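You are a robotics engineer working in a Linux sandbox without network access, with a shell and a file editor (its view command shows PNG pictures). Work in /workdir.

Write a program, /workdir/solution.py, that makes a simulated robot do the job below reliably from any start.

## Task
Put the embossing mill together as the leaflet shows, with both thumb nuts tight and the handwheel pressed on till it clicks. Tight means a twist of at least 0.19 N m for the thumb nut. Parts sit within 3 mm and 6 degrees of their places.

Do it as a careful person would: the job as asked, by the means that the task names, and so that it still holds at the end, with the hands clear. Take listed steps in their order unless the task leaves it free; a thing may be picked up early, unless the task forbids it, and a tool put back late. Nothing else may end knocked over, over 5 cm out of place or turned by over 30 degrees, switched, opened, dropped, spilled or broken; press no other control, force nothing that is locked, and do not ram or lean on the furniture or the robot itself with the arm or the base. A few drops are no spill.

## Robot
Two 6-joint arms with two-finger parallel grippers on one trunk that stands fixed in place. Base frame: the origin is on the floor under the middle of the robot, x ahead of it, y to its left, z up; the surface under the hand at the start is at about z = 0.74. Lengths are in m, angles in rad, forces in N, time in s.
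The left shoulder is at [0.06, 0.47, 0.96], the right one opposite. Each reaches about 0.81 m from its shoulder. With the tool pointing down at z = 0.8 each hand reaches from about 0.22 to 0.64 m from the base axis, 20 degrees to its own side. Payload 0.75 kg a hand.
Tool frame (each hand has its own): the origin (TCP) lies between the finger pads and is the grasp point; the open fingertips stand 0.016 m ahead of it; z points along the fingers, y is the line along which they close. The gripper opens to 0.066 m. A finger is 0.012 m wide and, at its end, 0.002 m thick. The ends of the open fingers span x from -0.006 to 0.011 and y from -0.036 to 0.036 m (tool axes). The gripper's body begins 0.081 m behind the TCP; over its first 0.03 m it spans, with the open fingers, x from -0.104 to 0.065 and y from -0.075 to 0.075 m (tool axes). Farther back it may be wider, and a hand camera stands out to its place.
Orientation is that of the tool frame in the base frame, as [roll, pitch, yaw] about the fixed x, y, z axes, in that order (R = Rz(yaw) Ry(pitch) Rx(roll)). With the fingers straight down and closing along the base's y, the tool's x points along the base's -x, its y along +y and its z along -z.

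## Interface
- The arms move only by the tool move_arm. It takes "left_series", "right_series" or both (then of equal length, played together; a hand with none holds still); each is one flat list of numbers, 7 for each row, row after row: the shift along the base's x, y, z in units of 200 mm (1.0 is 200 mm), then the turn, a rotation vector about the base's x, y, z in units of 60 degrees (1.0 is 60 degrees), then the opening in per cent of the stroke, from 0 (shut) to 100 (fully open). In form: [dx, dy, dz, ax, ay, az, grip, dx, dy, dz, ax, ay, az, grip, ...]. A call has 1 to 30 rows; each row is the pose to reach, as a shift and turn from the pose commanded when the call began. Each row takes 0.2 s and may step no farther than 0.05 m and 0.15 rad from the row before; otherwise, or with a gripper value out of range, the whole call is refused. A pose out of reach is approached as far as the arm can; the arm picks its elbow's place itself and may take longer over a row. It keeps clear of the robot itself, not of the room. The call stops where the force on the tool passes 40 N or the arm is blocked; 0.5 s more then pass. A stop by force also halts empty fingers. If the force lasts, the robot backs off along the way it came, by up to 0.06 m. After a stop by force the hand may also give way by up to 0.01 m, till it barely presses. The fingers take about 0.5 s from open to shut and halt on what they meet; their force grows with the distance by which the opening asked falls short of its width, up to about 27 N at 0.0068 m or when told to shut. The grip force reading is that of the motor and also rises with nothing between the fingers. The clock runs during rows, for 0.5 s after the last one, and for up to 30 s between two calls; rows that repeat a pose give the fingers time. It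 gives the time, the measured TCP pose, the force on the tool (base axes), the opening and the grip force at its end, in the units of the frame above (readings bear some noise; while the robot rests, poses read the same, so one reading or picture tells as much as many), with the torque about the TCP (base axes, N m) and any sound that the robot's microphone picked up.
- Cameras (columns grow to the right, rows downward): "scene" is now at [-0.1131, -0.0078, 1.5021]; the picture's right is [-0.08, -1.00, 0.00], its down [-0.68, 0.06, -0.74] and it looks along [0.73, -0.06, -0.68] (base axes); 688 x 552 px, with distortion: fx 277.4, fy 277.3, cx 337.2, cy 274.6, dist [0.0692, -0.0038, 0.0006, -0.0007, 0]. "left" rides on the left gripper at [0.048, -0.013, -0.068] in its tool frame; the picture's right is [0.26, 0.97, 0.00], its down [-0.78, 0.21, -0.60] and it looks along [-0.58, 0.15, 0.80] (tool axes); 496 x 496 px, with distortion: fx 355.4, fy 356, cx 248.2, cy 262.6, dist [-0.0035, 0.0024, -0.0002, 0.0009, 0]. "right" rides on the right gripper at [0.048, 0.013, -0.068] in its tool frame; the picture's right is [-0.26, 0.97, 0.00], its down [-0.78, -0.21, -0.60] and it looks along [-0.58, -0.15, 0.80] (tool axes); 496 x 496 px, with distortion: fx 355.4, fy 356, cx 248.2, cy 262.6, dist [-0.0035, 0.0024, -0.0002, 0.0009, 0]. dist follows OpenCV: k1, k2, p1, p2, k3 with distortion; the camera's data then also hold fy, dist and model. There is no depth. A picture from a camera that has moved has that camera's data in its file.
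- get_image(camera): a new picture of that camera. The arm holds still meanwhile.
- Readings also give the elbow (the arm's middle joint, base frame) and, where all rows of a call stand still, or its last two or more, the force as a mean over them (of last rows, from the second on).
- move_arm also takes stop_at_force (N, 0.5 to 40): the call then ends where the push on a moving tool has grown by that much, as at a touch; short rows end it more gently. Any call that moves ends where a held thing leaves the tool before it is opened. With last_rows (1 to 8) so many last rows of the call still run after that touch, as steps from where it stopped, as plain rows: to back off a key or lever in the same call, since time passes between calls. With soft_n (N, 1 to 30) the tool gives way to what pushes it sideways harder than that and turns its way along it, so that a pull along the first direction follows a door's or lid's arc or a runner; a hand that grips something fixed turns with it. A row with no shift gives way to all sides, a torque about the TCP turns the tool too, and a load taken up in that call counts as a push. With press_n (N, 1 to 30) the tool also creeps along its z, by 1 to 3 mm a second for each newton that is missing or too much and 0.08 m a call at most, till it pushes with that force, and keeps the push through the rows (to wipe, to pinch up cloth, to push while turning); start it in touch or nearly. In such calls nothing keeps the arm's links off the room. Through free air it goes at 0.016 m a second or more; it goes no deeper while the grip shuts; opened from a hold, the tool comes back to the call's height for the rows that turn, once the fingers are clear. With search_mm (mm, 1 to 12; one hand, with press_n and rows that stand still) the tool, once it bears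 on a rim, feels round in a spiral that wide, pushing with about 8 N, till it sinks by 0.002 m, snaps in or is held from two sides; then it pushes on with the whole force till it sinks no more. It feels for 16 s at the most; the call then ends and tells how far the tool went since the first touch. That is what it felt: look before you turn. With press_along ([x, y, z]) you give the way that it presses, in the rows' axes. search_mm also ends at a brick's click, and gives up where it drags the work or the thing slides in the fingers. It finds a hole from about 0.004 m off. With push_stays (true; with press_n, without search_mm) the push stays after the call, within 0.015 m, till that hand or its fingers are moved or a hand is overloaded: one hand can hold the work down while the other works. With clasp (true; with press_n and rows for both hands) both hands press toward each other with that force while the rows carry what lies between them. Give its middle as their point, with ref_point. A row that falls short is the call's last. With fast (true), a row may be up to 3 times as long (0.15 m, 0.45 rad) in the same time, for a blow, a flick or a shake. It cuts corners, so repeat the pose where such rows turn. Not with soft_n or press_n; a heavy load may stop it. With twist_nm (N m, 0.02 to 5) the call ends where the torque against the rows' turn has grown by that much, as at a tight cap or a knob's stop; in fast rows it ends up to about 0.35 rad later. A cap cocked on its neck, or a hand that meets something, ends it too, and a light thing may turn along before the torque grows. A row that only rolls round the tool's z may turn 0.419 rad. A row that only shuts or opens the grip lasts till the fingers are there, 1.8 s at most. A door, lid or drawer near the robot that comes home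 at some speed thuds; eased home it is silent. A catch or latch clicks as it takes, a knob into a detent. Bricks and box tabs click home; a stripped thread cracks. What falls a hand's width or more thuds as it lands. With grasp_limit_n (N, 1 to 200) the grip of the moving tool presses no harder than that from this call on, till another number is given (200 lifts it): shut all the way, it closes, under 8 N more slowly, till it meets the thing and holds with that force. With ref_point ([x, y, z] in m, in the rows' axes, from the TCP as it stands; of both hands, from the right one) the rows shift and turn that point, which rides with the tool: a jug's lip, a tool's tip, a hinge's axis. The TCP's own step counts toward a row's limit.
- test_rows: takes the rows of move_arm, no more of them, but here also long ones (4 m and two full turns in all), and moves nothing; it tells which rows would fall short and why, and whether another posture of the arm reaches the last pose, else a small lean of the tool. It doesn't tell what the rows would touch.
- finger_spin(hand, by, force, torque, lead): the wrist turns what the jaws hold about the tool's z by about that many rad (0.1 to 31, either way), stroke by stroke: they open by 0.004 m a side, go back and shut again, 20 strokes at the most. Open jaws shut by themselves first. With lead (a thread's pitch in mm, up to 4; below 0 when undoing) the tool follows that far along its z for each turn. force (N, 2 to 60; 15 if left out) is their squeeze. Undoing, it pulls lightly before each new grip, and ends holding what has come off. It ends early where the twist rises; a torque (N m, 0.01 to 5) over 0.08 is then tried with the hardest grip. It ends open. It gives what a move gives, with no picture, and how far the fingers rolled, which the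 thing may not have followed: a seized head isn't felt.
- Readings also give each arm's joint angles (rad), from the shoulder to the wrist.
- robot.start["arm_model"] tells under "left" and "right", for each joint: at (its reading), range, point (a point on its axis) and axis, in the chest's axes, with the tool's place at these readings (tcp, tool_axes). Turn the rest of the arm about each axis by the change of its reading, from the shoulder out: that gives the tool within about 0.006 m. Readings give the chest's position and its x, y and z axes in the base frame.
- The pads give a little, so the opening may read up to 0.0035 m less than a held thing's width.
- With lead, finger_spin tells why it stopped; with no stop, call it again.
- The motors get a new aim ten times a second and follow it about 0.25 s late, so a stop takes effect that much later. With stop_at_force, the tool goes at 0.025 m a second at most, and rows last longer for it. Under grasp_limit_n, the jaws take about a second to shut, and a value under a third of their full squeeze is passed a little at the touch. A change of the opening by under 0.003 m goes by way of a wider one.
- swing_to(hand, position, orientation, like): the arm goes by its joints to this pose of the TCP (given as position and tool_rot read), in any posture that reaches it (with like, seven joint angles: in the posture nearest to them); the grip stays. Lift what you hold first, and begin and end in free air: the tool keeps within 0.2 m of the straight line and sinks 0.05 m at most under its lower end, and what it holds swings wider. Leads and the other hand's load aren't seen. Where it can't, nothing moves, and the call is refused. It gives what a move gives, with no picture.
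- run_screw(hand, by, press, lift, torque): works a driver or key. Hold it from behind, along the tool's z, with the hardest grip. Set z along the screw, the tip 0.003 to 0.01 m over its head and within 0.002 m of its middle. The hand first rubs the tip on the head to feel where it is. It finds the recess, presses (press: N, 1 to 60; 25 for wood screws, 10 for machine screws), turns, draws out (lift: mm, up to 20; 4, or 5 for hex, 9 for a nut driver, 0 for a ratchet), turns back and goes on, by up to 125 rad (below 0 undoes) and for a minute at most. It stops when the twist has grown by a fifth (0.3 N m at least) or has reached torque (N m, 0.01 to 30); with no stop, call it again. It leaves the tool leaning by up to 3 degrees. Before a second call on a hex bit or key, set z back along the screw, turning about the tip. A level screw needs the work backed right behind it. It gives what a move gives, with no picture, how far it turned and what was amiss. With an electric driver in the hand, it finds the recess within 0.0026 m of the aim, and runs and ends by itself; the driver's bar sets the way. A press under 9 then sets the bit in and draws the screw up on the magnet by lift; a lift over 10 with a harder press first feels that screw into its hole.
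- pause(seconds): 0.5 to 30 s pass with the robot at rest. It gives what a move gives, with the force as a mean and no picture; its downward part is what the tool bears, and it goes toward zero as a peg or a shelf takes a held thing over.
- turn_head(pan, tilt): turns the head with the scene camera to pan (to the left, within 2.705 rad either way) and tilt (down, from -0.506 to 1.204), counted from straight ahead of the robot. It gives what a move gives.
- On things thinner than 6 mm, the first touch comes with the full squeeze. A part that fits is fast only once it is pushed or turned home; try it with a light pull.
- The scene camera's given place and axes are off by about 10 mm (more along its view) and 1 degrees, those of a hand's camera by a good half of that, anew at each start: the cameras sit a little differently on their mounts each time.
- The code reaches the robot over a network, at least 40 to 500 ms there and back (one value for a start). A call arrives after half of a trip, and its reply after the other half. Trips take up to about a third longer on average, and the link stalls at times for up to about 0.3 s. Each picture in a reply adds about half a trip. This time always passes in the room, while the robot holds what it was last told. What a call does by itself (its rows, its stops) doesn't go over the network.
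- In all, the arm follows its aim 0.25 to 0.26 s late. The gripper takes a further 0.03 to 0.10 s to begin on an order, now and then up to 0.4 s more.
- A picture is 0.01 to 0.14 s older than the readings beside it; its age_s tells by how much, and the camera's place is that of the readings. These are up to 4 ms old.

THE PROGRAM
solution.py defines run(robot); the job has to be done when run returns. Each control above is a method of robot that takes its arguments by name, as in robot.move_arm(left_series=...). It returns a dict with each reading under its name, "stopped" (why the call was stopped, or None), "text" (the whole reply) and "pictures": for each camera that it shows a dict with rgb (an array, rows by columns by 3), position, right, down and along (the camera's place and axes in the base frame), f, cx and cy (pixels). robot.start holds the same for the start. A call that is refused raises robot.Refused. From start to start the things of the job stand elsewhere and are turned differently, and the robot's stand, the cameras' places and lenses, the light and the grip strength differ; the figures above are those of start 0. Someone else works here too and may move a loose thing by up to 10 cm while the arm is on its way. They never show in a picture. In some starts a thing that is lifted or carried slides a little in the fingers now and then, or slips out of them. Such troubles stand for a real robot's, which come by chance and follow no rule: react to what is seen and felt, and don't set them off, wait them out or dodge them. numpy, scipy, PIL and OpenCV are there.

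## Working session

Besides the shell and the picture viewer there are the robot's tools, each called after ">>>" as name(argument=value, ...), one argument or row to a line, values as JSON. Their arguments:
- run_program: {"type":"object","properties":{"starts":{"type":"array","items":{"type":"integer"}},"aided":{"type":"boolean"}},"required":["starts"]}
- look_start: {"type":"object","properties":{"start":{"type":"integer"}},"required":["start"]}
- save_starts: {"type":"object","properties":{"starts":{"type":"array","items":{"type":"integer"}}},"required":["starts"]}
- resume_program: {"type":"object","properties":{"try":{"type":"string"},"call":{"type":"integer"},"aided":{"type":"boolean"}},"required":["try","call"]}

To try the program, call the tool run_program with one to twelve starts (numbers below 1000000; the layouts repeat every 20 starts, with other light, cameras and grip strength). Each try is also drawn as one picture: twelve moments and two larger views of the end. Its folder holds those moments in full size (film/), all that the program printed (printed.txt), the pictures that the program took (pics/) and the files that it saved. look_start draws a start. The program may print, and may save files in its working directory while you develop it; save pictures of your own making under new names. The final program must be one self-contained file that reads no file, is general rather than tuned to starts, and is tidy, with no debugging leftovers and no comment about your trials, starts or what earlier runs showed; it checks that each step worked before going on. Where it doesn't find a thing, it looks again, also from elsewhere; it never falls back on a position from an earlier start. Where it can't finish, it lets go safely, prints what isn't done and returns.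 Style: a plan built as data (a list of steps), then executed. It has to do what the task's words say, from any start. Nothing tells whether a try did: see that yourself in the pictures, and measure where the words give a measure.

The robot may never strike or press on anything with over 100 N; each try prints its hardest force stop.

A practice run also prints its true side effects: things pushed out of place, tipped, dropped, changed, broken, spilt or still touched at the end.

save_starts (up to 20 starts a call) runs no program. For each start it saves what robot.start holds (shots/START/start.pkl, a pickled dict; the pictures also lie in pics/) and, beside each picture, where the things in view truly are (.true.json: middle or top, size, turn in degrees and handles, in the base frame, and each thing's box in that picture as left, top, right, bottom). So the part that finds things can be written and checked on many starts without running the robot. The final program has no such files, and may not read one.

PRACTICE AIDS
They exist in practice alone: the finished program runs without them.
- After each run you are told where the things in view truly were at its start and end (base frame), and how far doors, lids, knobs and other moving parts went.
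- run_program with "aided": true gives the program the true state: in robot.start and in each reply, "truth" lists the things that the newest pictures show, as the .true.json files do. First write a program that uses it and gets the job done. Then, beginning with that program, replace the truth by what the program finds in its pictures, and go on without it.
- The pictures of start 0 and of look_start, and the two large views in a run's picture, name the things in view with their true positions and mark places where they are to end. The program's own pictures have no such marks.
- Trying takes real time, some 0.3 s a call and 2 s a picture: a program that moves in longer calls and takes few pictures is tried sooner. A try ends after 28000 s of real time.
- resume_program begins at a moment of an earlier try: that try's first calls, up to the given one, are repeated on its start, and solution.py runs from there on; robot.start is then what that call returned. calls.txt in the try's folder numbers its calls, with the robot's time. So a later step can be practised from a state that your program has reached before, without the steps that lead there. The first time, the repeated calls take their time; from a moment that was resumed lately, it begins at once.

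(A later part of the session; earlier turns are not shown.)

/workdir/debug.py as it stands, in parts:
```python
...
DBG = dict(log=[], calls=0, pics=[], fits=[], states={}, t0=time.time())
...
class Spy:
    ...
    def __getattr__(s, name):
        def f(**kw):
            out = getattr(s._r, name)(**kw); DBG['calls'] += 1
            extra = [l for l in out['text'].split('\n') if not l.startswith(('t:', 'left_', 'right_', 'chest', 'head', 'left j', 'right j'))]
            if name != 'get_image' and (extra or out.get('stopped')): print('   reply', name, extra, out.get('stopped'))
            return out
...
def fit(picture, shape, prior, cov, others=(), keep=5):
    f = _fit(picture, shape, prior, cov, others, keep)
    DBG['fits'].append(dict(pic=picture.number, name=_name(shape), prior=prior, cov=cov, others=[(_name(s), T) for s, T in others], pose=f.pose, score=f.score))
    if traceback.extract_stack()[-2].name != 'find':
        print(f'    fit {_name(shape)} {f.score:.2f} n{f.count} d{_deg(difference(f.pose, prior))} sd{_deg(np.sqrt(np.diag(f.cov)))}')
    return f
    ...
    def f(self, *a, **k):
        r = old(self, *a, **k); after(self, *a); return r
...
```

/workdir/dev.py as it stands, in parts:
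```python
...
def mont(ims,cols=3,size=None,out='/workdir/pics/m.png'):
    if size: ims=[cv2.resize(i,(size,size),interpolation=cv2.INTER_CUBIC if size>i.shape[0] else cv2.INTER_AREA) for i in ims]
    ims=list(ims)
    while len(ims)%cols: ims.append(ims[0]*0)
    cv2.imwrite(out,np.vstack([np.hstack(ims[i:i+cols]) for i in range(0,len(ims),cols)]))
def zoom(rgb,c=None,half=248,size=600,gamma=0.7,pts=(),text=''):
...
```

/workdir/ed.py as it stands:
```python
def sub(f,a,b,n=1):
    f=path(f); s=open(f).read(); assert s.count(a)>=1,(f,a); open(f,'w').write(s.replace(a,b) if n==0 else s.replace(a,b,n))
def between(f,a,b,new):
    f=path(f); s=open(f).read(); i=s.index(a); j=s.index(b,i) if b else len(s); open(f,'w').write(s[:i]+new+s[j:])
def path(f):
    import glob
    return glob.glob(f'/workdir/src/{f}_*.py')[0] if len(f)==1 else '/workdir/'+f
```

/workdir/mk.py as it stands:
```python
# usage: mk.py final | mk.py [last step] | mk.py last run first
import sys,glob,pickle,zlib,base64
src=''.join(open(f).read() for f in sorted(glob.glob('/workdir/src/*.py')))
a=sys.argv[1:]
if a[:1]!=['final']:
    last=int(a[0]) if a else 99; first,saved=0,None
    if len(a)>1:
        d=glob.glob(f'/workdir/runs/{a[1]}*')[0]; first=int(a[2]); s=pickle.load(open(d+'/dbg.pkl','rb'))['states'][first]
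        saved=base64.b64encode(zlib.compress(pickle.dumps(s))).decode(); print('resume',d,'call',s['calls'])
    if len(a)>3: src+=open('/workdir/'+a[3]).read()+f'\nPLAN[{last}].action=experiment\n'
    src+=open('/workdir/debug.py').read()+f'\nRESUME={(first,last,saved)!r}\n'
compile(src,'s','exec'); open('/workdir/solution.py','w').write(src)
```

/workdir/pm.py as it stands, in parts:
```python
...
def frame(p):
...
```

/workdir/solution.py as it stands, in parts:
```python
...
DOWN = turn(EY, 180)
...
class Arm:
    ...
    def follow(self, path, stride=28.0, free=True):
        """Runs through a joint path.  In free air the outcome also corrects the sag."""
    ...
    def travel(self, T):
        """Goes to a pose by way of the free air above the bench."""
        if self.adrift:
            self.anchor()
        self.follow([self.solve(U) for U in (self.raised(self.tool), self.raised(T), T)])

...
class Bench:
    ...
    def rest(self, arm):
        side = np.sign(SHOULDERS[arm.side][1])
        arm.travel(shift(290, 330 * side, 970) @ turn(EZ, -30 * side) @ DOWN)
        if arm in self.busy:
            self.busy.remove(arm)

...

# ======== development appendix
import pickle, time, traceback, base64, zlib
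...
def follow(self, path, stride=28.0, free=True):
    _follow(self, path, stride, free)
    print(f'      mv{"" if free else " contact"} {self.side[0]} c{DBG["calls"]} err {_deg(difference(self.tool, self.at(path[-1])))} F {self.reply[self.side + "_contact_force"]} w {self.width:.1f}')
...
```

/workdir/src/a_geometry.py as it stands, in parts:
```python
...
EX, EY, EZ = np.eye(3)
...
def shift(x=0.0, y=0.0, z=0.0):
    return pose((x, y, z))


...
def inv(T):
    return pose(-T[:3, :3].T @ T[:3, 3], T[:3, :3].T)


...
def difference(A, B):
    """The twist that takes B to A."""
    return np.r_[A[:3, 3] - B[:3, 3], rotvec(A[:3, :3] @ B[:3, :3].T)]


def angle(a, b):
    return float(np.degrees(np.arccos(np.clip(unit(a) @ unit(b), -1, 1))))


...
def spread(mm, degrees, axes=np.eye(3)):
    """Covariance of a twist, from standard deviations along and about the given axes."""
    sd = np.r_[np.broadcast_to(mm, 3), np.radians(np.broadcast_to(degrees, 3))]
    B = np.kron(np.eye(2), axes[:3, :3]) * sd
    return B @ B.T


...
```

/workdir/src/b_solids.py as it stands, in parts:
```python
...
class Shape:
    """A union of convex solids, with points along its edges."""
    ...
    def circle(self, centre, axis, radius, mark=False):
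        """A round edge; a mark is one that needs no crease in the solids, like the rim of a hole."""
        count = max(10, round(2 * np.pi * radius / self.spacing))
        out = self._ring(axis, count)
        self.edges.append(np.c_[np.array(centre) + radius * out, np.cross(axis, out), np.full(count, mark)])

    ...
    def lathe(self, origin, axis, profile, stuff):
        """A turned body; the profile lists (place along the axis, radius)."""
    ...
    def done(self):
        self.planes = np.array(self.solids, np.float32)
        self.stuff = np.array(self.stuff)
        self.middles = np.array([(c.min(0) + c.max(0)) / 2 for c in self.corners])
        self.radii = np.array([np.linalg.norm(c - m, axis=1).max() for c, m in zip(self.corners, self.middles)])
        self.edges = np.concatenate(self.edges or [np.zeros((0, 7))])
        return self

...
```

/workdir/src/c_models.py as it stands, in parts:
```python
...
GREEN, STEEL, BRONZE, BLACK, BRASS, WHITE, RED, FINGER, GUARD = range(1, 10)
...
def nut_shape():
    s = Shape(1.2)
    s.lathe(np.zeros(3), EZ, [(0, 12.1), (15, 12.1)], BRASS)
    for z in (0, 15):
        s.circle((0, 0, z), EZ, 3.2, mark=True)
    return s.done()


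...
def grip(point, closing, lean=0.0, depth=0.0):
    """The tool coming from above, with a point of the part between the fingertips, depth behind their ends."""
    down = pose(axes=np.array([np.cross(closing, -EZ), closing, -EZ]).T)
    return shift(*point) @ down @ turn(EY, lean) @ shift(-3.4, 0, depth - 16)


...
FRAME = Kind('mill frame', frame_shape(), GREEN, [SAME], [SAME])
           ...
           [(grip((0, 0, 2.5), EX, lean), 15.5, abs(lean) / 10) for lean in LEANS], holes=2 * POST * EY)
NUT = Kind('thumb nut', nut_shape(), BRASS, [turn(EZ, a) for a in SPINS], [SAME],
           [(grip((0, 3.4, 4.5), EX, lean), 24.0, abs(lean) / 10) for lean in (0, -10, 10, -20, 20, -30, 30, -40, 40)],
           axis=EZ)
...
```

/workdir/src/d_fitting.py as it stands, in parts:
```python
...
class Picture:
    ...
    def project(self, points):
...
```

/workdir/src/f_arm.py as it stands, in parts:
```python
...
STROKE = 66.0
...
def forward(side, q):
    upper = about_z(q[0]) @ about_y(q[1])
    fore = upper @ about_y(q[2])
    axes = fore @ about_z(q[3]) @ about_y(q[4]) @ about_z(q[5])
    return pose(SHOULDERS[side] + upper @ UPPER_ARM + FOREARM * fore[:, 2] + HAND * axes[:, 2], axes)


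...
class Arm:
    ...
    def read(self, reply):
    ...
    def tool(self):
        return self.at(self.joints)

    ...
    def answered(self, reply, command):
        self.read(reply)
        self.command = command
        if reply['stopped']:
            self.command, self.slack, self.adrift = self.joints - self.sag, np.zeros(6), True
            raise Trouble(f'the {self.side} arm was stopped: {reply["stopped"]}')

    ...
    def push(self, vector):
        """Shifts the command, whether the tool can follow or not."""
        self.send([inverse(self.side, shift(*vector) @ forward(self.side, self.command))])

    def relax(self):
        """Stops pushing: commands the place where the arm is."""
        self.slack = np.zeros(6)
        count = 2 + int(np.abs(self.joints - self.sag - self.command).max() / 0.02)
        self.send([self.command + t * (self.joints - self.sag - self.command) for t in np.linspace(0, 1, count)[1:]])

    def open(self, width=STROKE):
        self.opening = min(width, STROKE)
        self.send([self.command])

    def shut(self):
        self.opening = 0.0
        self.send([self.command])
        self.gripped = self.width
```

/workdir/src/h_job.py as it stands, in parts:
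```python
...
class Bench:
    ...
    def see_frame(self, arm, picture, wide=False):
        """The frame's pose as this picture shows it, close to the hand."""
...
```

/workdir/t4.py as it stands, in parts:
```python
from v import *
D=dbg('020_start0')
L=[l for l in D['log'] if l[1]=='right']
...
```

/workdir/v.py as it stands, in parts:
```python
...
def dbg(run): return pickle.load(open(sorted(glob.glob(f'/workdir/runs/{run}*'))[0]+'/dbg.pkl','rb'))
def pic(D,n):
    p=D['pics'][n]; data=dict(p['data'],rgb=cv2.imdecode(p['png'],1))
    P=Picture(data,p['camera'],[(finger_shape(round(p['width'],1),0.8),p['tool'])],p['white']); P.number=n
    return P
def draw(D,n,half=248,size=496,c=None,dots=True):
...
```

```bash
cd /workdir; python3 - <<'EOF'
from ed import *
sub('f','''    def relax(self):''','''    def roll(self, angle, stride=0.4):
        """Turns the last joint alone, to that angle."""
        change = angle - self.command[5]
        count = 1 + int(abs(change) / stride)
        axis = forward(self.side, self.command)[:3, 2] / np.radians(60)
        rows = [float(v) for i in [*range(1, count + 1), count]
                for v in (0, 0, 0, *axis * change * i / count, 100 * self.opening / STROKE)]
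        self.answered(self.robot.move_arm(**{self.side + '_series': rows}), np.r_[self.command[:5], angle])

    @property
    def twist(self):
        """The torque with which the tool turns things about its axis, in N m."""
        return -np.array(self.reply[self.side + '_wrist_torque']) @ self.tool[:3, 2]

    def relax(self):''')
sub('c',"""    s.lathe(np.zeros(3), EZ, [(0, 12.1), (15, 12.1)], BRASS)
""","""    s.lathe(np.zeros(3), EZ, [(0, 8), (3.5, 8), (3.5, 12.1), (15, 12.1)], BRASS)
""")
EOF
cat > t5.py <<'EOF'
from v import *
D=dbg('020_start0')
P=pic(D,24); f=[f for f in D['fits'] if f['pic']==24 and f['name']=='thumb nut'][-1]
for n in (19,20,24):
    P=pic(D,n); f=[f for f in D['fits'] if f['pic']==n and f['name']=='thumb nut'][-1]
    for h in (0,2,3,4,5,6):
        s=Shape(1.2); s.lathe(np.zeros(3),EZ,[(h,12.1),(15,12.1)],BRASS); s.circle((0,0,15),EZ,3.2,mark=True); s.done()
        r=fit(P,s,f['pose'],spread(0.6,1)); print(n,h,round(r.score,2),difference(r.pose,f['pose'])[:3])
import base64
l=[l for l in D['log'] if l[0]==446][0]; print(repr(l[3].tolist()))
mont([draw(D,n,h,496,c=pic(D,n).project([f for f in D['fits'] if f['pic']==n and f['name']=='thumb nut'][-1]['pose'][:3,3]),dots=False) for n,h in ((14,60),(15,70),(17,60),(18,70))],2)
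EOF
grep -nE "^  P1[2-9]" runs/020_start0/printed.txt; python3 t5.py
```

```text
85:  P12 right call 376 tool [365.63 -73.52 851.88] w 14.9
93:  P13 right call 381 tool [364.62 -75.53 887.23] w 65.4
100:  P14 right call 384 tool [ 641.21 -302.75  828.21] w 65.4
103:  P15 right call 386 tool [ 645.49 -299.04  786.1 ] w 65.4
115:  P16 right call 398 tool [ 657.14 -300.04  900.72] w 23.5
126:  P17 right call 410 tool [ 330.83 -227.75  821.78] w 65.7
129:  P18 right call 412 tool [ 332.69 -229.06  782.14] w 65.7
138:  P19 right call 421 tool [ 330.88 -232.11  899.55] w 22.1
19 0 0.61 [-0.    0.03  0.02]
19 2 0.63 [0.02 0.02 0.01]
19 3 0.72 [ 0.03 -0.01 -0.02]
19 4 0.81 [-0.09  0.14  0.13]
19 5 0.62 [-0.    0.04  0.03]
19 6 0.61 [0.   0.03 0.02]
20 0 0.64 [ 0.    0.01 -0.01]
20 2 0.61 [-0.02 -0.01  0.01]
20 3 0.71 [ 0.04 -0.01 -0.03]
20 4 0.75 [-0.16 -0.05  0.11]
20 5 0.58 [-0.03 -0.01  0.01]
20 6 0.58 [-0.02 -0.    0.01]
24 0 0.66 [-0.01  0.02 -0.  ]
24 2 0.61 [-0.01 -0.01  0.  ]
24 3 0.71 [ 0.05  0.   -0.03]
24 4 0.77 [-0.17 -0.07  0.11]
24 5 0.59 [-0.02 -0.02  0.01]
24 6 0.59 [-0.01 -0.02  0.01]
[1.0840860787497095, 0.8337817261076035, 0.8744119154429137, 0.031616460477707095, 1.3823480921899876, 0.5186593203825277]
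```

View /workdir/pics/m.png

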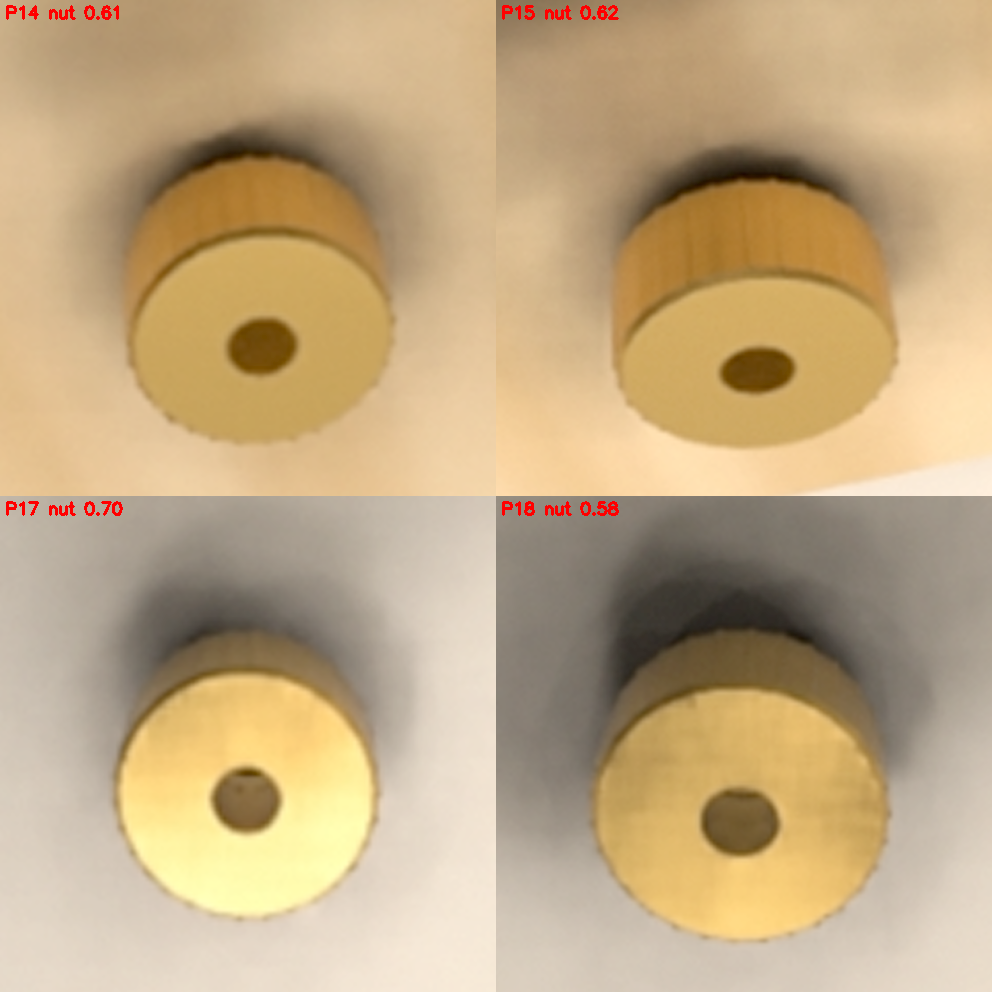

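```bash
cd /workdir; python3 - <<'EOF'
from ed import *
sub('c',"[(0, 8), (3.5, 8), (3.5, 12.1), (15, 12.1)]","[(0, 7), (4, 7), (4, 12.1), (15, 12.1)]")
sub('c',"grip((0, 3.4, 4.5), EX, lean), 24.0","grip((0, 3.4, 5), EX, lean), 23.5")
EOF
cat > e1.py <<'EOF'

def experiment(bench, step):
    arm = bench.arms[0]; DBG['calls'] = 447
    arm.read(bench.robot.start)
    arm.command = np.array([1.0840860787497095, 0.8337817261076035, 0.8744119154429137, 0.031616460477707095, 1.3823480921899876, 0.5186593203825277])
    arm.slack = np.zeros(6); arm.sag = np.array([0, .017, .015, 0, 0, 0]); arm.opening = 0
    T = bench.frame.pose @ shift(z=6) @ step.seat
    def look():
        nonlocal T
        picture = arm.picture()
        F = bench.see_frame(arm, picture)
        found = fit(picture, NUT.shape, T, spread((1, 1, 2), 1), [(FRAME.shape, F)] + [(k.shape, F @ s) for k, s in bench.seats])
        T = found.pose
        print('NUT', (inv(F) @ T)[:3, 3], 'tool', (inv(F) @ arm.tool)[:3, 3], found.score)
    def say(t): print(t, 'q6', arm.joints[5].round(3), 'lag', ((arm.command - arm.joints) * 1000), 'twist', round(arm.twist, 2), 'F', arm.reply['right_contact_force'], 'w', round(arm.width, 1), arm.reply['right_grasp_force'], 'z', arm.tool[2, 3].round(1), 't', arm.reply['t'])
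    for k in range(10):
        arm.open(21); say('grip')
        arm.roll(0.5); say('half')
        arm.roll(2.7); say('turned')
        if arm.twist > 0.15: break
        arm.open(36); arm.roll(0.5)
        if k % 2 == 0: look()
        arm.roll(-2.7); say('back')
        arm.push(-0.8 * EZ)
    arm.open(36); arm.roll(0.5); look()
    arm.shut(); say('shut')
    for k in range(14):
        arm.roll(arm.command[5] + 0.04); say('tight')
        if arm.twist > 0.32: break
    arm.roll(arm.joints[5]); arm.open(36); look()
EOF
python3 mk.py 10 020_start0 10 e1.py
```

```text
resume /workdir/runs/020_start0 call 381
```

>>> resume_program(
  try="020_start0",
  call=447,
)

```text
start 0: the program ran to its end; ended at 1377 s after 230 calls; force stops 1, the hardest at 48 N; side effects: none; picture: runs/021_start0/film.png
truly, at the start (base frame, m): mill frame middle [0.528, -0.072, 0.797], turned -82.0 degrees; rubber roller middle [0.676, 0.172, 0.764], turned -180.0 degrees; brass roller middle [0.606, 0.161, 0.764], turned -180.0 degrees; bronze bearing middle [0.495, -0.225, 0.762], turned -90.0 degrees; pressure block middle [0.495, -0.34, 0.76], turned -90.0 degrees; clamp bar middle [0.58, -0.23, 0.758], turned -90.0 degrees; feed table middle [0.509, 0.226, 0.758], turned -90.0 degrees; bronze bearing middle [0.495, -0.282, 0.762], turned -90.0 degrees; pressure block middle [0.495, -0.397, 0.76], turned -90.0 degrees; clamp bar middle [0.58, -0.285, 0.758], turned -90.0 degrees; feed table middle [0.509, 0.116, 0.758], turned -90.0 degrees; thumb nut middle [0.665, -0.232, 0.755], turned 90.0 degrees; thumb nut middle [0.665, -0.294, 0.755], turned 90.0 degrees; handwheel middle [0.619, -0.381, 0.774], turned 0.0 degrees; bearing board middle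 [0.58, -0.31, 0.749], turned -90.0 degrees; roller board middle [0.584, 0.171, 0.747], turned -90.0 degrees
truly, at the end (base frame, m): mill frame middle [0.328, -0.029, 0.797], turned -66.0 degrees; rubber roller middle [0.329, -0.029, 0.78], turned -156.0 degrees; brass roller middle [0.333, -0.038, 0.812], turned -155.0 degrees; bronze bearing middle [0.306, 0.021, 0.799], turned -66.0 degrees; pressure block middle [0.351, -0.079, 0.824], turned -66.0 degrees; clamp bar middle [0.351, -0.08, 0.84], turned -66.0 degrees; feed table middle [0.506, 0.227, 0.758], turned -90.0 degrees; bronze bearing middle [0.351, -0.079, 0.799], turned -66.0 degrees; pressure block middle [0.306, 0.021, 0.824], turned 114.0 degrees; clamp bar middle [0.306, 0.02, 0.84], turned -66.0 degrees; feed table middle [0.506, 0.117, 0.758], turned -90.0 degrees; thumb nut middle [0.664, -0.232, 0.755], turned 90.0 degrees; thumb nut middle [0.666, -0.301, 0.759], turned 95.0 degrees; handwheel middle [0.618, -0.382, 0.774], turned 0.0 degrees; bearing board middle [0.579, -0.31, 0.749], turned -90.0 degrees; roller board middle [0.581, 0.172, 0.747], turned -90.0 degrees
  1.2   1.2   1.2 ]
   reply move_arm ['stops so far: 2, the hardest at 48 N'] None
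      mv r c663 err [-2.22 -1.33  1.56  0.33 -0.34  0.08] F [3.8, 1.4, 1.5] w 65.9
   reply move_arm ['stops so far: 2, the hardest at 48 N'] None
      mv l c664 err [-1.33  2.71 -0.56 -0.17  0.05  0.11] F [-5.8, 2.3, -2.7] w 66.0
  P68 left call 665 tool [ 490.95  314.53 1026.82] w 66.0
    fit mill frame 0.00 n0 d[0. 0. 0. 0. 0. 0.] sd[10.61  8.49  9.35  1.2   1.2   1.2 ]
   reply move_arm ['stops so far: 2, the hardest at 48 N'] None
      mv l c666 err [ 4.44 -0.83  6.73 -0.28 -0.72  0.11] F [3.8, -1.2, 0.4] w 66.0
   reply move_arm ['stops so far: 2, the hardest at 48 N'] None
      mv r c667 err [-2.96 -2.69 -4.29 -0.52  0.67  0.04] F [-6.4, -3.6, -1.2] w 65.9
  P69 right call 668 tool [ 514.33 -111.81  972.21] w 65.9
    fit mill frame 0.00 n0 d[0. 0. 0. 0. 0. 0.] sd[7.19 7.94 6.52 1.2  1.2  1.2 ]
   reply move_arm ['stops so far: 2, the hardest at 48 N'] None
      mv r c669 err [ 4.8   2.44  8.26  0.9  -1.25 -0.01] F [4.0, 3.1, -0.1] w 65.9
   reply move_arm ['stops so far: 2, the hardest at 48 N'] None
      mv l c670 err [-1.46 -0.31 -7.63  0.49  0.66  0.09] F [-0.5, 1.5, -0.1] w 66.0
  P70 left call 671 tool [509.93  34.08 947.47] w 66.0
    fit mill frame 0.00 n0 d[0. 0. 0. 0. 0. 0.] sd[6.75 7.59 6.36 1.2  1.2  1.2 ]
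   reply move_arm ['stops so far: 2, the hardest at 48 N'] None
      mv l c672 err [ 0.18 -1.33  0.56 -0.36 -0.52 -0.26] F [3.1, -2.5, -0.1] w 66.0
   reply move_arm ['stops so far: 2, the hardest at 48 N'] None
      mv r c673 err [-3.15 -3.23 -5.54 -0.73  0.07  0.06] F [-1.9, -5.7, -3.0] w 65.9
  P71 right call 674 tool [ 246.32  -64.12 1019.46] w 65.9
    fit mill frame 0.42 n855 d[-7.04  0.25  0.59  1.31  1.33 -5.41] sd[0.37 0.41 0.76 0.34 0.28 0.34]
   reply move_arm ['stops so far: 2, the hardest at 48 N'] None
      mv r c675 err [ 4.04 -0.69  8.81  0.58 -0.81 -0.17] F [4.7, 1.4, 1.4] w 65.9
   reply move_arm ['stops so far: 2, the hardest at 48 N'] None
      mv l c676 err [-0.59  1.82 -5.51  0.9   0.34 -0.09] F [-2.6, 5.6, -2.5] w 66.0
  P72 left call 677 tool [ 257.6    44.17 1021.87] w 66.0
    fit mill frame 0.43 n863 d[-2.71 -2.29 -1.25  1.42 -1.11 -6.02] sd[0.35 0.33 0.82 0.28 0.33 0.27]
thumb nut far from the handwheel: the mill frame is not to be seen
Not done: thumb nut far from the handwheel; thumb nut by the handwheel; feed table by the studs; feed table by the dowels; handwheel
END 677 calls, 73 pictures, 549 s real, 39 s cpu
```

```bash
cd /workdir; sed -i "s/if name != 'get_image' and (extra or out.get('stopped'))/extra = [l for l in extra if not l.startswith('stops so far')]\n            if name != 'get_image' and (extra or out.get('stopped'))/" debug.py; grep -v "stops so far: [0-9], the hardest at 48 N'\] None" runs/021_start0/printed.txt | head -50 | cut -c1-190; sed -n 440,452p runs/021_start0/calls.txt
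```

```text
=== step 10 thumb nut far from the handwheel: call 381, 61 s real, 1 s cpu
grip q6 0.529 lag [ -9.26  -6.57  -6.15   7.49 -15.03 -10.34] twist 0.04 F [-1.1, -0.5, 0.8] w 21.1 0.0 z 867.8 t 777.9
half q6 0.515 lag [ -8.87  -7.16  -6.38   8.63 -15.47 -15.  ] twist 0.02 F [1.3, 2.3, 2.3] w 21.1 0.1 z 867.4 t 779.0
turned q6 2.69 lag [ -3.44  -6.01 -36.61 -17.57  17.22  10.  ] twist 0.03 F [4.0, 9.9, 2.8] w 20.9 0.1 z 859.0 t 781.1
  P0 right call 453 tool [319.27  25.73 864.18] w 36.0
    fit mill frame 0.59 n305 d[ 0.6   1.31 -1.55  0.43  0.07  0.32] sd[0.24 0.18 0.43 0.16 0.16 0.22]
    fit thumb nut 0.06 n127 d[-0.56 -0.23 -2.19  0.06 -0.12  0.  ] sd[0.87 0.4  0.95 0.94 0.94 1.  ]
NUT [-54.95  20.83 108.91] tool [-53.47  17.33 125.3 ] 0.05622032028713728
back q6 -2.697 lag [  0.58  13.78 -73.57  -8.21  45.37  -3.  ] twist -0.01 F [1.2, 2.3, 0.2] w 36.0 0.1 z 859.2 t 787.9
      push [-0.  -0.  -0.8] c455 tool [318.21  24.77 859.28] F [1.3, 3.3, -0.1]
grip q6 -2.698 lag [  0.41  14.7  -72.73  -8.25  46.27  -2.07] twist 0.0 F [0.2, 1.1, -0.4] w 20.8 0.1 z 859.2 t 789.9
half q6 0.501 lag [ -7.15  -1.43 -26.22   8.55 -11.19  -1.  ] twist -0.01 F [-4.4, -8.5, -0.1] w 20.8 0.1 z 863.9 t 792.6
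turned q6 2.691 lag [  0.41  -1.94 -40.54 -15.25  18.76   9.  ] twist 0.01 F [1.7, 2.6, -0.4] w 20.8 0.1 z 859.3 t 794.8
back q6 -2.7 lag [  0.95  11.9  -68.38  -6.75  45.     0.  ] twist 0.03 F [3.0, 6.5, -0.9] w 35.8 0.0 z 858.9 t 800.7
      push [-0.  -0.  -0.8] c462 tool [318.91  25.   858.78] F [2.2, 2.5, 0.4]
grip q6 -2.7 lag [  0.48  12.98 -68.43  -6.22  44.92  -0.07] twist -0.01 F [2.5, 3.6, 0.9] w 20.9 0.0 z 858.7 t 802.8
   reply move_arm ['stops so far: 2, the hardest at 48 N', 'stopped in row 6 (right hand): the arm was blocked (hand on something outside); the commanded pose is now the measured one'] stopp
thumb nut far from the handwheel: the right arm was stopped: stopped in row 6 (right hand): the arm was blocked (hand on something outside); the commanded pose is now the measured one
      mv contact r c465 err [-8.59  0.34 -7.39 -0.73  0.69  0.48] F [0.4, 0.3, -3.7] w 21.1
      mv r c468 err [ 0.34  1.52  3.64  0.57 -0.27  0.08] F [2.2, 5.5, 2.0] w 65.9
  P1 right call 469 tool [ 241.75  -86.1  1028.64] w 65.9
    fit mill frame 0.38 n854 d[-7.68  1.31  1.09  1.77  1.96 -4.47] sd[0.45 0.49 0.92 0.38 0.3  0.35]
      mv r c470 err [-0.19  1.75  3.25  0.47 -0.86  0.24] F [3.6, 3.8, 1.4] w 65.9
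      mv l c471 err [-3.22  1.54  0.83 -0.08  0.02 -0.16] F [-2.8, 6.1, -3.4] w 66.0
  P2 left call 472 tool [ 249.46   18.63 1028.21] w 66.0
    fit mill frame 0.45 n897 d[-3.12 -2.48 -1.07  1.24 -0.59 -6.2 ] sd[0.36 0.27 0.82 0.27 0.33 0.24]
      mv l c473 err [ 3.04 -1.4   7.1  -0.48 -1.04 -0.25] F [3.8, -2.9, 0.5] w 66.0
      mv r c474 err [ 1.98 -2.55 -2.46 -0.51  0.41 -0.14] F [-3.6, -3.4, -1.2] w 65.9
  P3 right call 475 tool [ 424.4  -115.08 1001.69] w 65.9
    fit mill frame 0.23 n340 d[ 0.11 -8.39 -1.84 -0.97 -0.2  -0.06] sd[0.79 0.83 1.78 0.54 0.55 0.68]
      mv r c476 err [ 1.88  0.52  5.24  0.64 -0.85 -0.14] F [3.6, 1.8, 1.2] w 65.9
      mv l c477 err [-1.64  1.19 -5.45  0.35  0.21 -0.03] F [-3.8, 3.6, -0.9] w 66.0
  P4 left call 478 tool [414.47  22.87 980.25] w 66.0
    fit mill frame 0.22 n101 d[-10.45  -8.5    3.88  -1.01   1.16  -0.34] sd[1.11 1.88 3.49 0.75 0.63 1.04]
      mv l c479 err [ 3.63 -1.82  8.12 -1.02 -1.37 -0.12] F [3.3, -2.6, 0.1] w 66.0
      mv r c480 err [-1.   -2.29 -3.3  -0.11  0.28 -0.14] F [-5.2, -1.8, -2.8] w 65.9
  P5 right call 481 tool [ 471.01 -296.74 1021.71] w 65.9
    fit mill frame 0.00 n0 d[0. 0. 0. 0. 0. 0.] sd[9.56 8.26 8.06 1.2  1.2  1.2 ]
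      mv r c482 err [ 1.44  1.59  6.26  0.38 -0.83 -0.19] F [3.4, 2.9, 1.0] w 65.9
      mv l c483 err [-2.05  3.06 -6.54  0.9   0.42 -0.2 ] F [-5.5, 8.2, -0.7] w 66.0
  P6 left call 484 tool [ 448.15 -117.59  903.77] w 66.0
    fit mill frame 0.00 n0 d[0. 0. 0. 0. 0. 0.] sd[6.35 6.53 5.86 1.2  1.2  1.2 ]
      mv l c485 err [ 3.96 -1.39  4.88 -0.39 -0.98  0.13] F [6.3, -3.6, 0.6] w 66.0
  P7 left call 486 tool [ 474.86  208.81 1014.91] w 66.0
    fit mill frame 0.00 n0 d[0. 0. 0. 0. 0. 0.] sd[9.1  8.18 7.65 1.2  1.2  1.2 ]
      mv l c487 err [ 0.87  0.38  5.68 -0.21 -0.56  0.08] F [3.3, -1.3, 0.9] w 66.0
      mv r c488 err [-2.54 -1.02 -6.73 -0.71  0.26  0.36] F [-3.8, -7.9, -1.1] w 65.9
  P8 right call 489 tool [430.68  66.34 936.13] w 65.9
    fit mill frame 0.00 n0 d[0. 0. 0. 0. 0. 0.] sd[6.77 6.79 5.75 1.2  1.2  1.2 ]
      mv r c490 err [ 1.91  0.52  8.14  1.01 -0.91 -0.08] F [2.7, 2.6, 0.8] w 65.9
440 769.6 s move_arm
441 770.7 s move_arm
442 771.8 s move_arm
443 773.0 s move_arm
444 773.1 s get_image
445 775.5 s move_arm
446 776.4 s move_arm
447 776.6 s get_image
448 777.9 s move_arm
449 779.0 s move_arm
450 781.1 s move_arm
451 782.3 s move_arm
452 784.4 s move_arm
```

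```bash
cd /workdir; cat > e1.py <<'EOF'

def experiment(bench, step):
    arm = bench.arms[0]
    bench.rest(bench.arms[1])
    arm.travel(shift(320, 25, 930) @ DOWN)
    arm.follow([np.r_[arm.joints[:5], 0]]); P = arm.tool[:3, 3]
    def say(t):
        q = np.array(arm.reply['right_joint angles'])[[0, 1, 3, 4, 5, 6]]
        print(t, 'q6', arm.joints[5].round(2), 'lag', ((arm.command - arm.joints) * 1000).round(0), 'raw-ref', ((q - arm.joints) * 1000).round(0), 'dP', (arm.tool[:3, 3] - P).round(1), 'F', arm.reply['right_contact_force'], 'tw', round(arm.twist, 2))
    say('start')
    for a in (0.9, 1.8, 2.7, 1.8, 0.9, 0, -0.9, -1.8, -2.7, 0):
        arm.roll(a); say('roll')
    for a in (1.4, 2.7, 0, -1.4, -2.7, 0):
        arm.roll(a, 0.1); say('slow')
EOF
python3 mk.py 0 && python3 - <<'EOF'
s=open('/workdir/solution.py').read()
i=s.index('# ======== development appendix')
open('/workdir/solution.py','w').write(s[:i]+open('/workdir/e1.py').read()+'\nPLAN[0].action=experiment\n'+s[i:])
EOF
```

```text
(no output)
```

>>> run_program(
  starts=[0],
  aided=true,
)

```text
start 0: the program ran to its end; ended at 60 s after 23 calls; force stops 0; side effects: none; picture: runs/022_start0/film.png
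truly, at the start (base frame, m): mill frame middle [0.528, -0.072, 0.797], turned -82.0 degrees; rubber roller middle [0.676, 0.172, 0.764], turned -180.0 degrees; brass roller middle [0.606, 0.161, 0.764], turned -180.0 degrees; bronze bearing middle [0.495, -0.225, 0.762], turned -90.0 degrees; pressure block middle [0.495, -0.34, 0.76], turned -90.0 degrees; clamp bar middle [0.58, -0.23, 0.758], turned -90.0 degrees; feed table middle [0.509, 0.226, 0.758], turned -90.0 degrees; bronze bearing middle [0.495, -0.282, 0.762], turned -90.0 degrees; pressure block middle [0.495, -0.397, 0.76], turned -90.0 degrees; clamp bar middle [0.58, -0.285, 0.758], turned -90.0 degrees; feed table middle [0.509, 0.116, 0.758], turned -90.0 degrees; thumb nut middle [0.665, -0.232, 0.755], turned 90.0 degrees; thumb nut middle [0.665, -0.294, 0.755], turned 90.0 degrees; handwheel middle [0.619, -0.381, 0.774], turned 0.0 degrees; bearing board middle [0.58, -0.31, 0.749], turned -90.0 degrees; roller board middle [0.584, 0.171, 0.747], turned -90.0 degrees
truly, at the end (base frame, m): mill frame middle [0.528, -0.072, 0.797], turned -82.0 degrees; rubber roller middle [0.676, 0.172, 0.764], turned -180.0 degrees; brass roller middle [0.606, 0.161, 0.764], turned -180.0 degrees; bronze bearing middle [0.495, -0.225, 0.762], turned -90.0 degrees; feed table middle [0.509, 0.226, 0.758], turned -90.0 degrees; feed table middle [0.509, 0.116, 0.758], turned -90.0 degrees; thumb nut middle [0.665, -0.232, 0.755], turned 90.0 degrees; thumb nut middle [0.665, -0.294, 0.755], turned 90.0 degrees; handwheel middle [0.619, -0.381, 0.774], turned 0.0 degrees; roller board middle [0.584, 0.171, 0.747], turned -90.0 degrees
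     mv contact r c4 err [-1.56 -0.39 -3.09 -0.1   0.32  0.02] F [1.0, -0.7, -2.5] w 66.3
      mv r c6 err [-1.9  -0.77 -0.11 -0.15 -0.06  0.47] F [-4.9, -9.0, -1.3] w 66.3
      mv r c7 err [ 0.88  1.32  0.51 -0.03  0.17 -0.46] F [-4.4, -8.7, -2.3] w 66.3
start q6 0.01 lag [ -0. -14.  -3.  -2.  -7.  -5.] raw-ref [-0. -0.  1. -0.  1.  0.] dP [0. 0. 0.] F [-4.4, -8.7, -2.3] tw -0.03
roll q6 0.89 lag [  0. -19.  -1.  -2.  -6.   8.] raw-ref [0. 1. 0. 0. 0. 0.] dP [ 0.4  0.1 -2.5] F [-1.6, -4.0, -0.5] tw 0.0
roll q6 1.79 lag [  0. -20. -13.  -2.   7.   9.] raw-ref [ 0. -0. -0.  0. -0.  0.] dP [ 0.7  0.6 -6.4] F [2.8, 5.1, 1.1] tw 0.04
roll q6 2.69 lag [  0. -19. -14.  -2.   7.   7.] raw-ref [ 0.  1. -1.  0. -1.  0.] dP [ 0.4  0.2 -6.4] F [0.0, -2.4, -1.6] tw 0.0
roll q6 1.8 lag [ -0. -18.  -5.  -2.  -5.  -1.] raw-ref [-0.  1.  0. -0. -0.  0.] dP [ 0.  -0.  -3.3] F [-0.4, -1.8, -0.4] tw -0.02
roll q6 0.9 lag [ -0. -19.   1.  -2.  -4.   1.] raw-ref [0. 1. 1. 0. 0. 0.] dP [ 0.7  1.  -1.7] F [1.4, 2.9, 1.3] tw -0.01
roll q6 0.0 lag [  0. -19.   3.  -0.  -5.   0.] raw-ref [ 0.  1. -0.  0. -0.  0.] dP [ 1.4  1.  -1.1] F [2.0, 4.3, 1.2] tw -0.04
roll q6 -0.9 lag [  0. -19.   2.  -0.  -4.  -3.] raw-ref [ 0.  1.  0.  0. -0.  0.] dP [ 1.2  0.9 -1.3] F [0.6, 2.2, 1.3] tw -0.01
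roll q6 -1.8 lag [  1. -20. -16.  -0.   7.  -2.] raw-ref [ 1.  0. -0.  0. -1.  0.] dP [ 0.9 -0.3 -7.2] F [0.2, 1.0, -0.8] tw 0.02
roll q6 -2.7 lag [  0. -19. -20.  -2.   9.   0.] raw-ref [ 0.  1. -0.  0. -1.  0.] dP [ 0.2 -0.3 -7.7] F [-2.9, -4.2, -2.4] tw 0.01
roll q6 -0.01 lag [  0. -19.  -5.  -0.   1.   7.] raw-ref [0. 1. 1. 0. 0. 0.] dP [ 1.1  0.6 -3.6] F [2.2, 2.3, 1.2] tw 0.03
slow q6 1.39 lag [  1. -19.  -7.  -2.  -7.   9.] raw-ref [ 1.  1. -0.  0. -1.  0.] dP [ 0.2 -1.1 -3.9] F [-3.1, -6.8, -2.6] tw -0.01
slow q6 2.69 lag [  0. -19.  -6.  -0.  -7.   7.] raw-ref [ 0.  1. -0.  0. -1.  0.] dP [ 0.4 -0.9 -3.7] F [-3.8, -7.9, -2.5] tw -0.0
slow q6 0.0 lag [  0. -19.  -6.   1.  -3.   0.] raw-ref [ 0.  0.  0.  0. -0.  0.] dP [ 1.  -0.2 -3.9] F [2.1, 4.2, 1.8] tw 0.02
slow q6 -1.4 lag [  0. -20. -11.   1.   5.  -5.] raw-ref [ 0.  0. -0.  0. -1.  0.] dP [ 1.   0.3 -5.7] F [1.1, 4.6, 0.8] tw -0.04
slow q6 -2.7 lag [  0. -19. -14.   1.   7.  -2.] raw-ref [ 1.  1. -0.  0. -1.  0.] dP [ 1.1 -0.1 -6.2] F [0.8, 1.3, -0.3] tw -0.02
slow q6 -0.0 lag [  0. -19.  -9.   1.   4.   5.] raw-ref [ 0.  1. -0.  0. -1.  0.] dP [ 1.2  0.5 -4.7] F [-0.1, 0.3, -1.5] tw 0.03
END 23 calls, 0 pictures, 40 s real, 1 s cpu
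```

```bash
cd /workdir; grep -nE "^  P[0-9] " runs/021_start0/printed.txt | head -8;  python3 - <<'EOF'
from v import *
D=dbg('021_start0')
ims=[]
for n in (5,1):
    P=pic(D,n)
    if n==5: ims.append(zoom(P.rgb,P.project(np.array([640,-290,755.])),90,600))
    else: ims.append(draw(D,n,248,600))
mont(ims,2)
EOF
```

```text
10:  P0 right call 453 tool [319.27  25.73 864.18] w 36.0
40:  P1 right call 469 tool [ 241.75  -86.1  1028.64] w 65.9
46:  P2 left call 472 tool [ 249.46   18.63 1028.21] w 66.0
52:  P3 right call 475 tool [ 424.4  -115.08 1001.69] w 65.9
58:  P4 left call 478 tool [414.47  22.87 980.25] w 66.0
64:  P5 right call 481 tool [ 471.01 -296.74 1021.71] w 65.9
70:  P6 left call 484 tool [ 448.15 -117.59  903.77] w 66.0
74:  P7 left call 486 tool [ 474.86  208.81 1014.91] w 66.0
```

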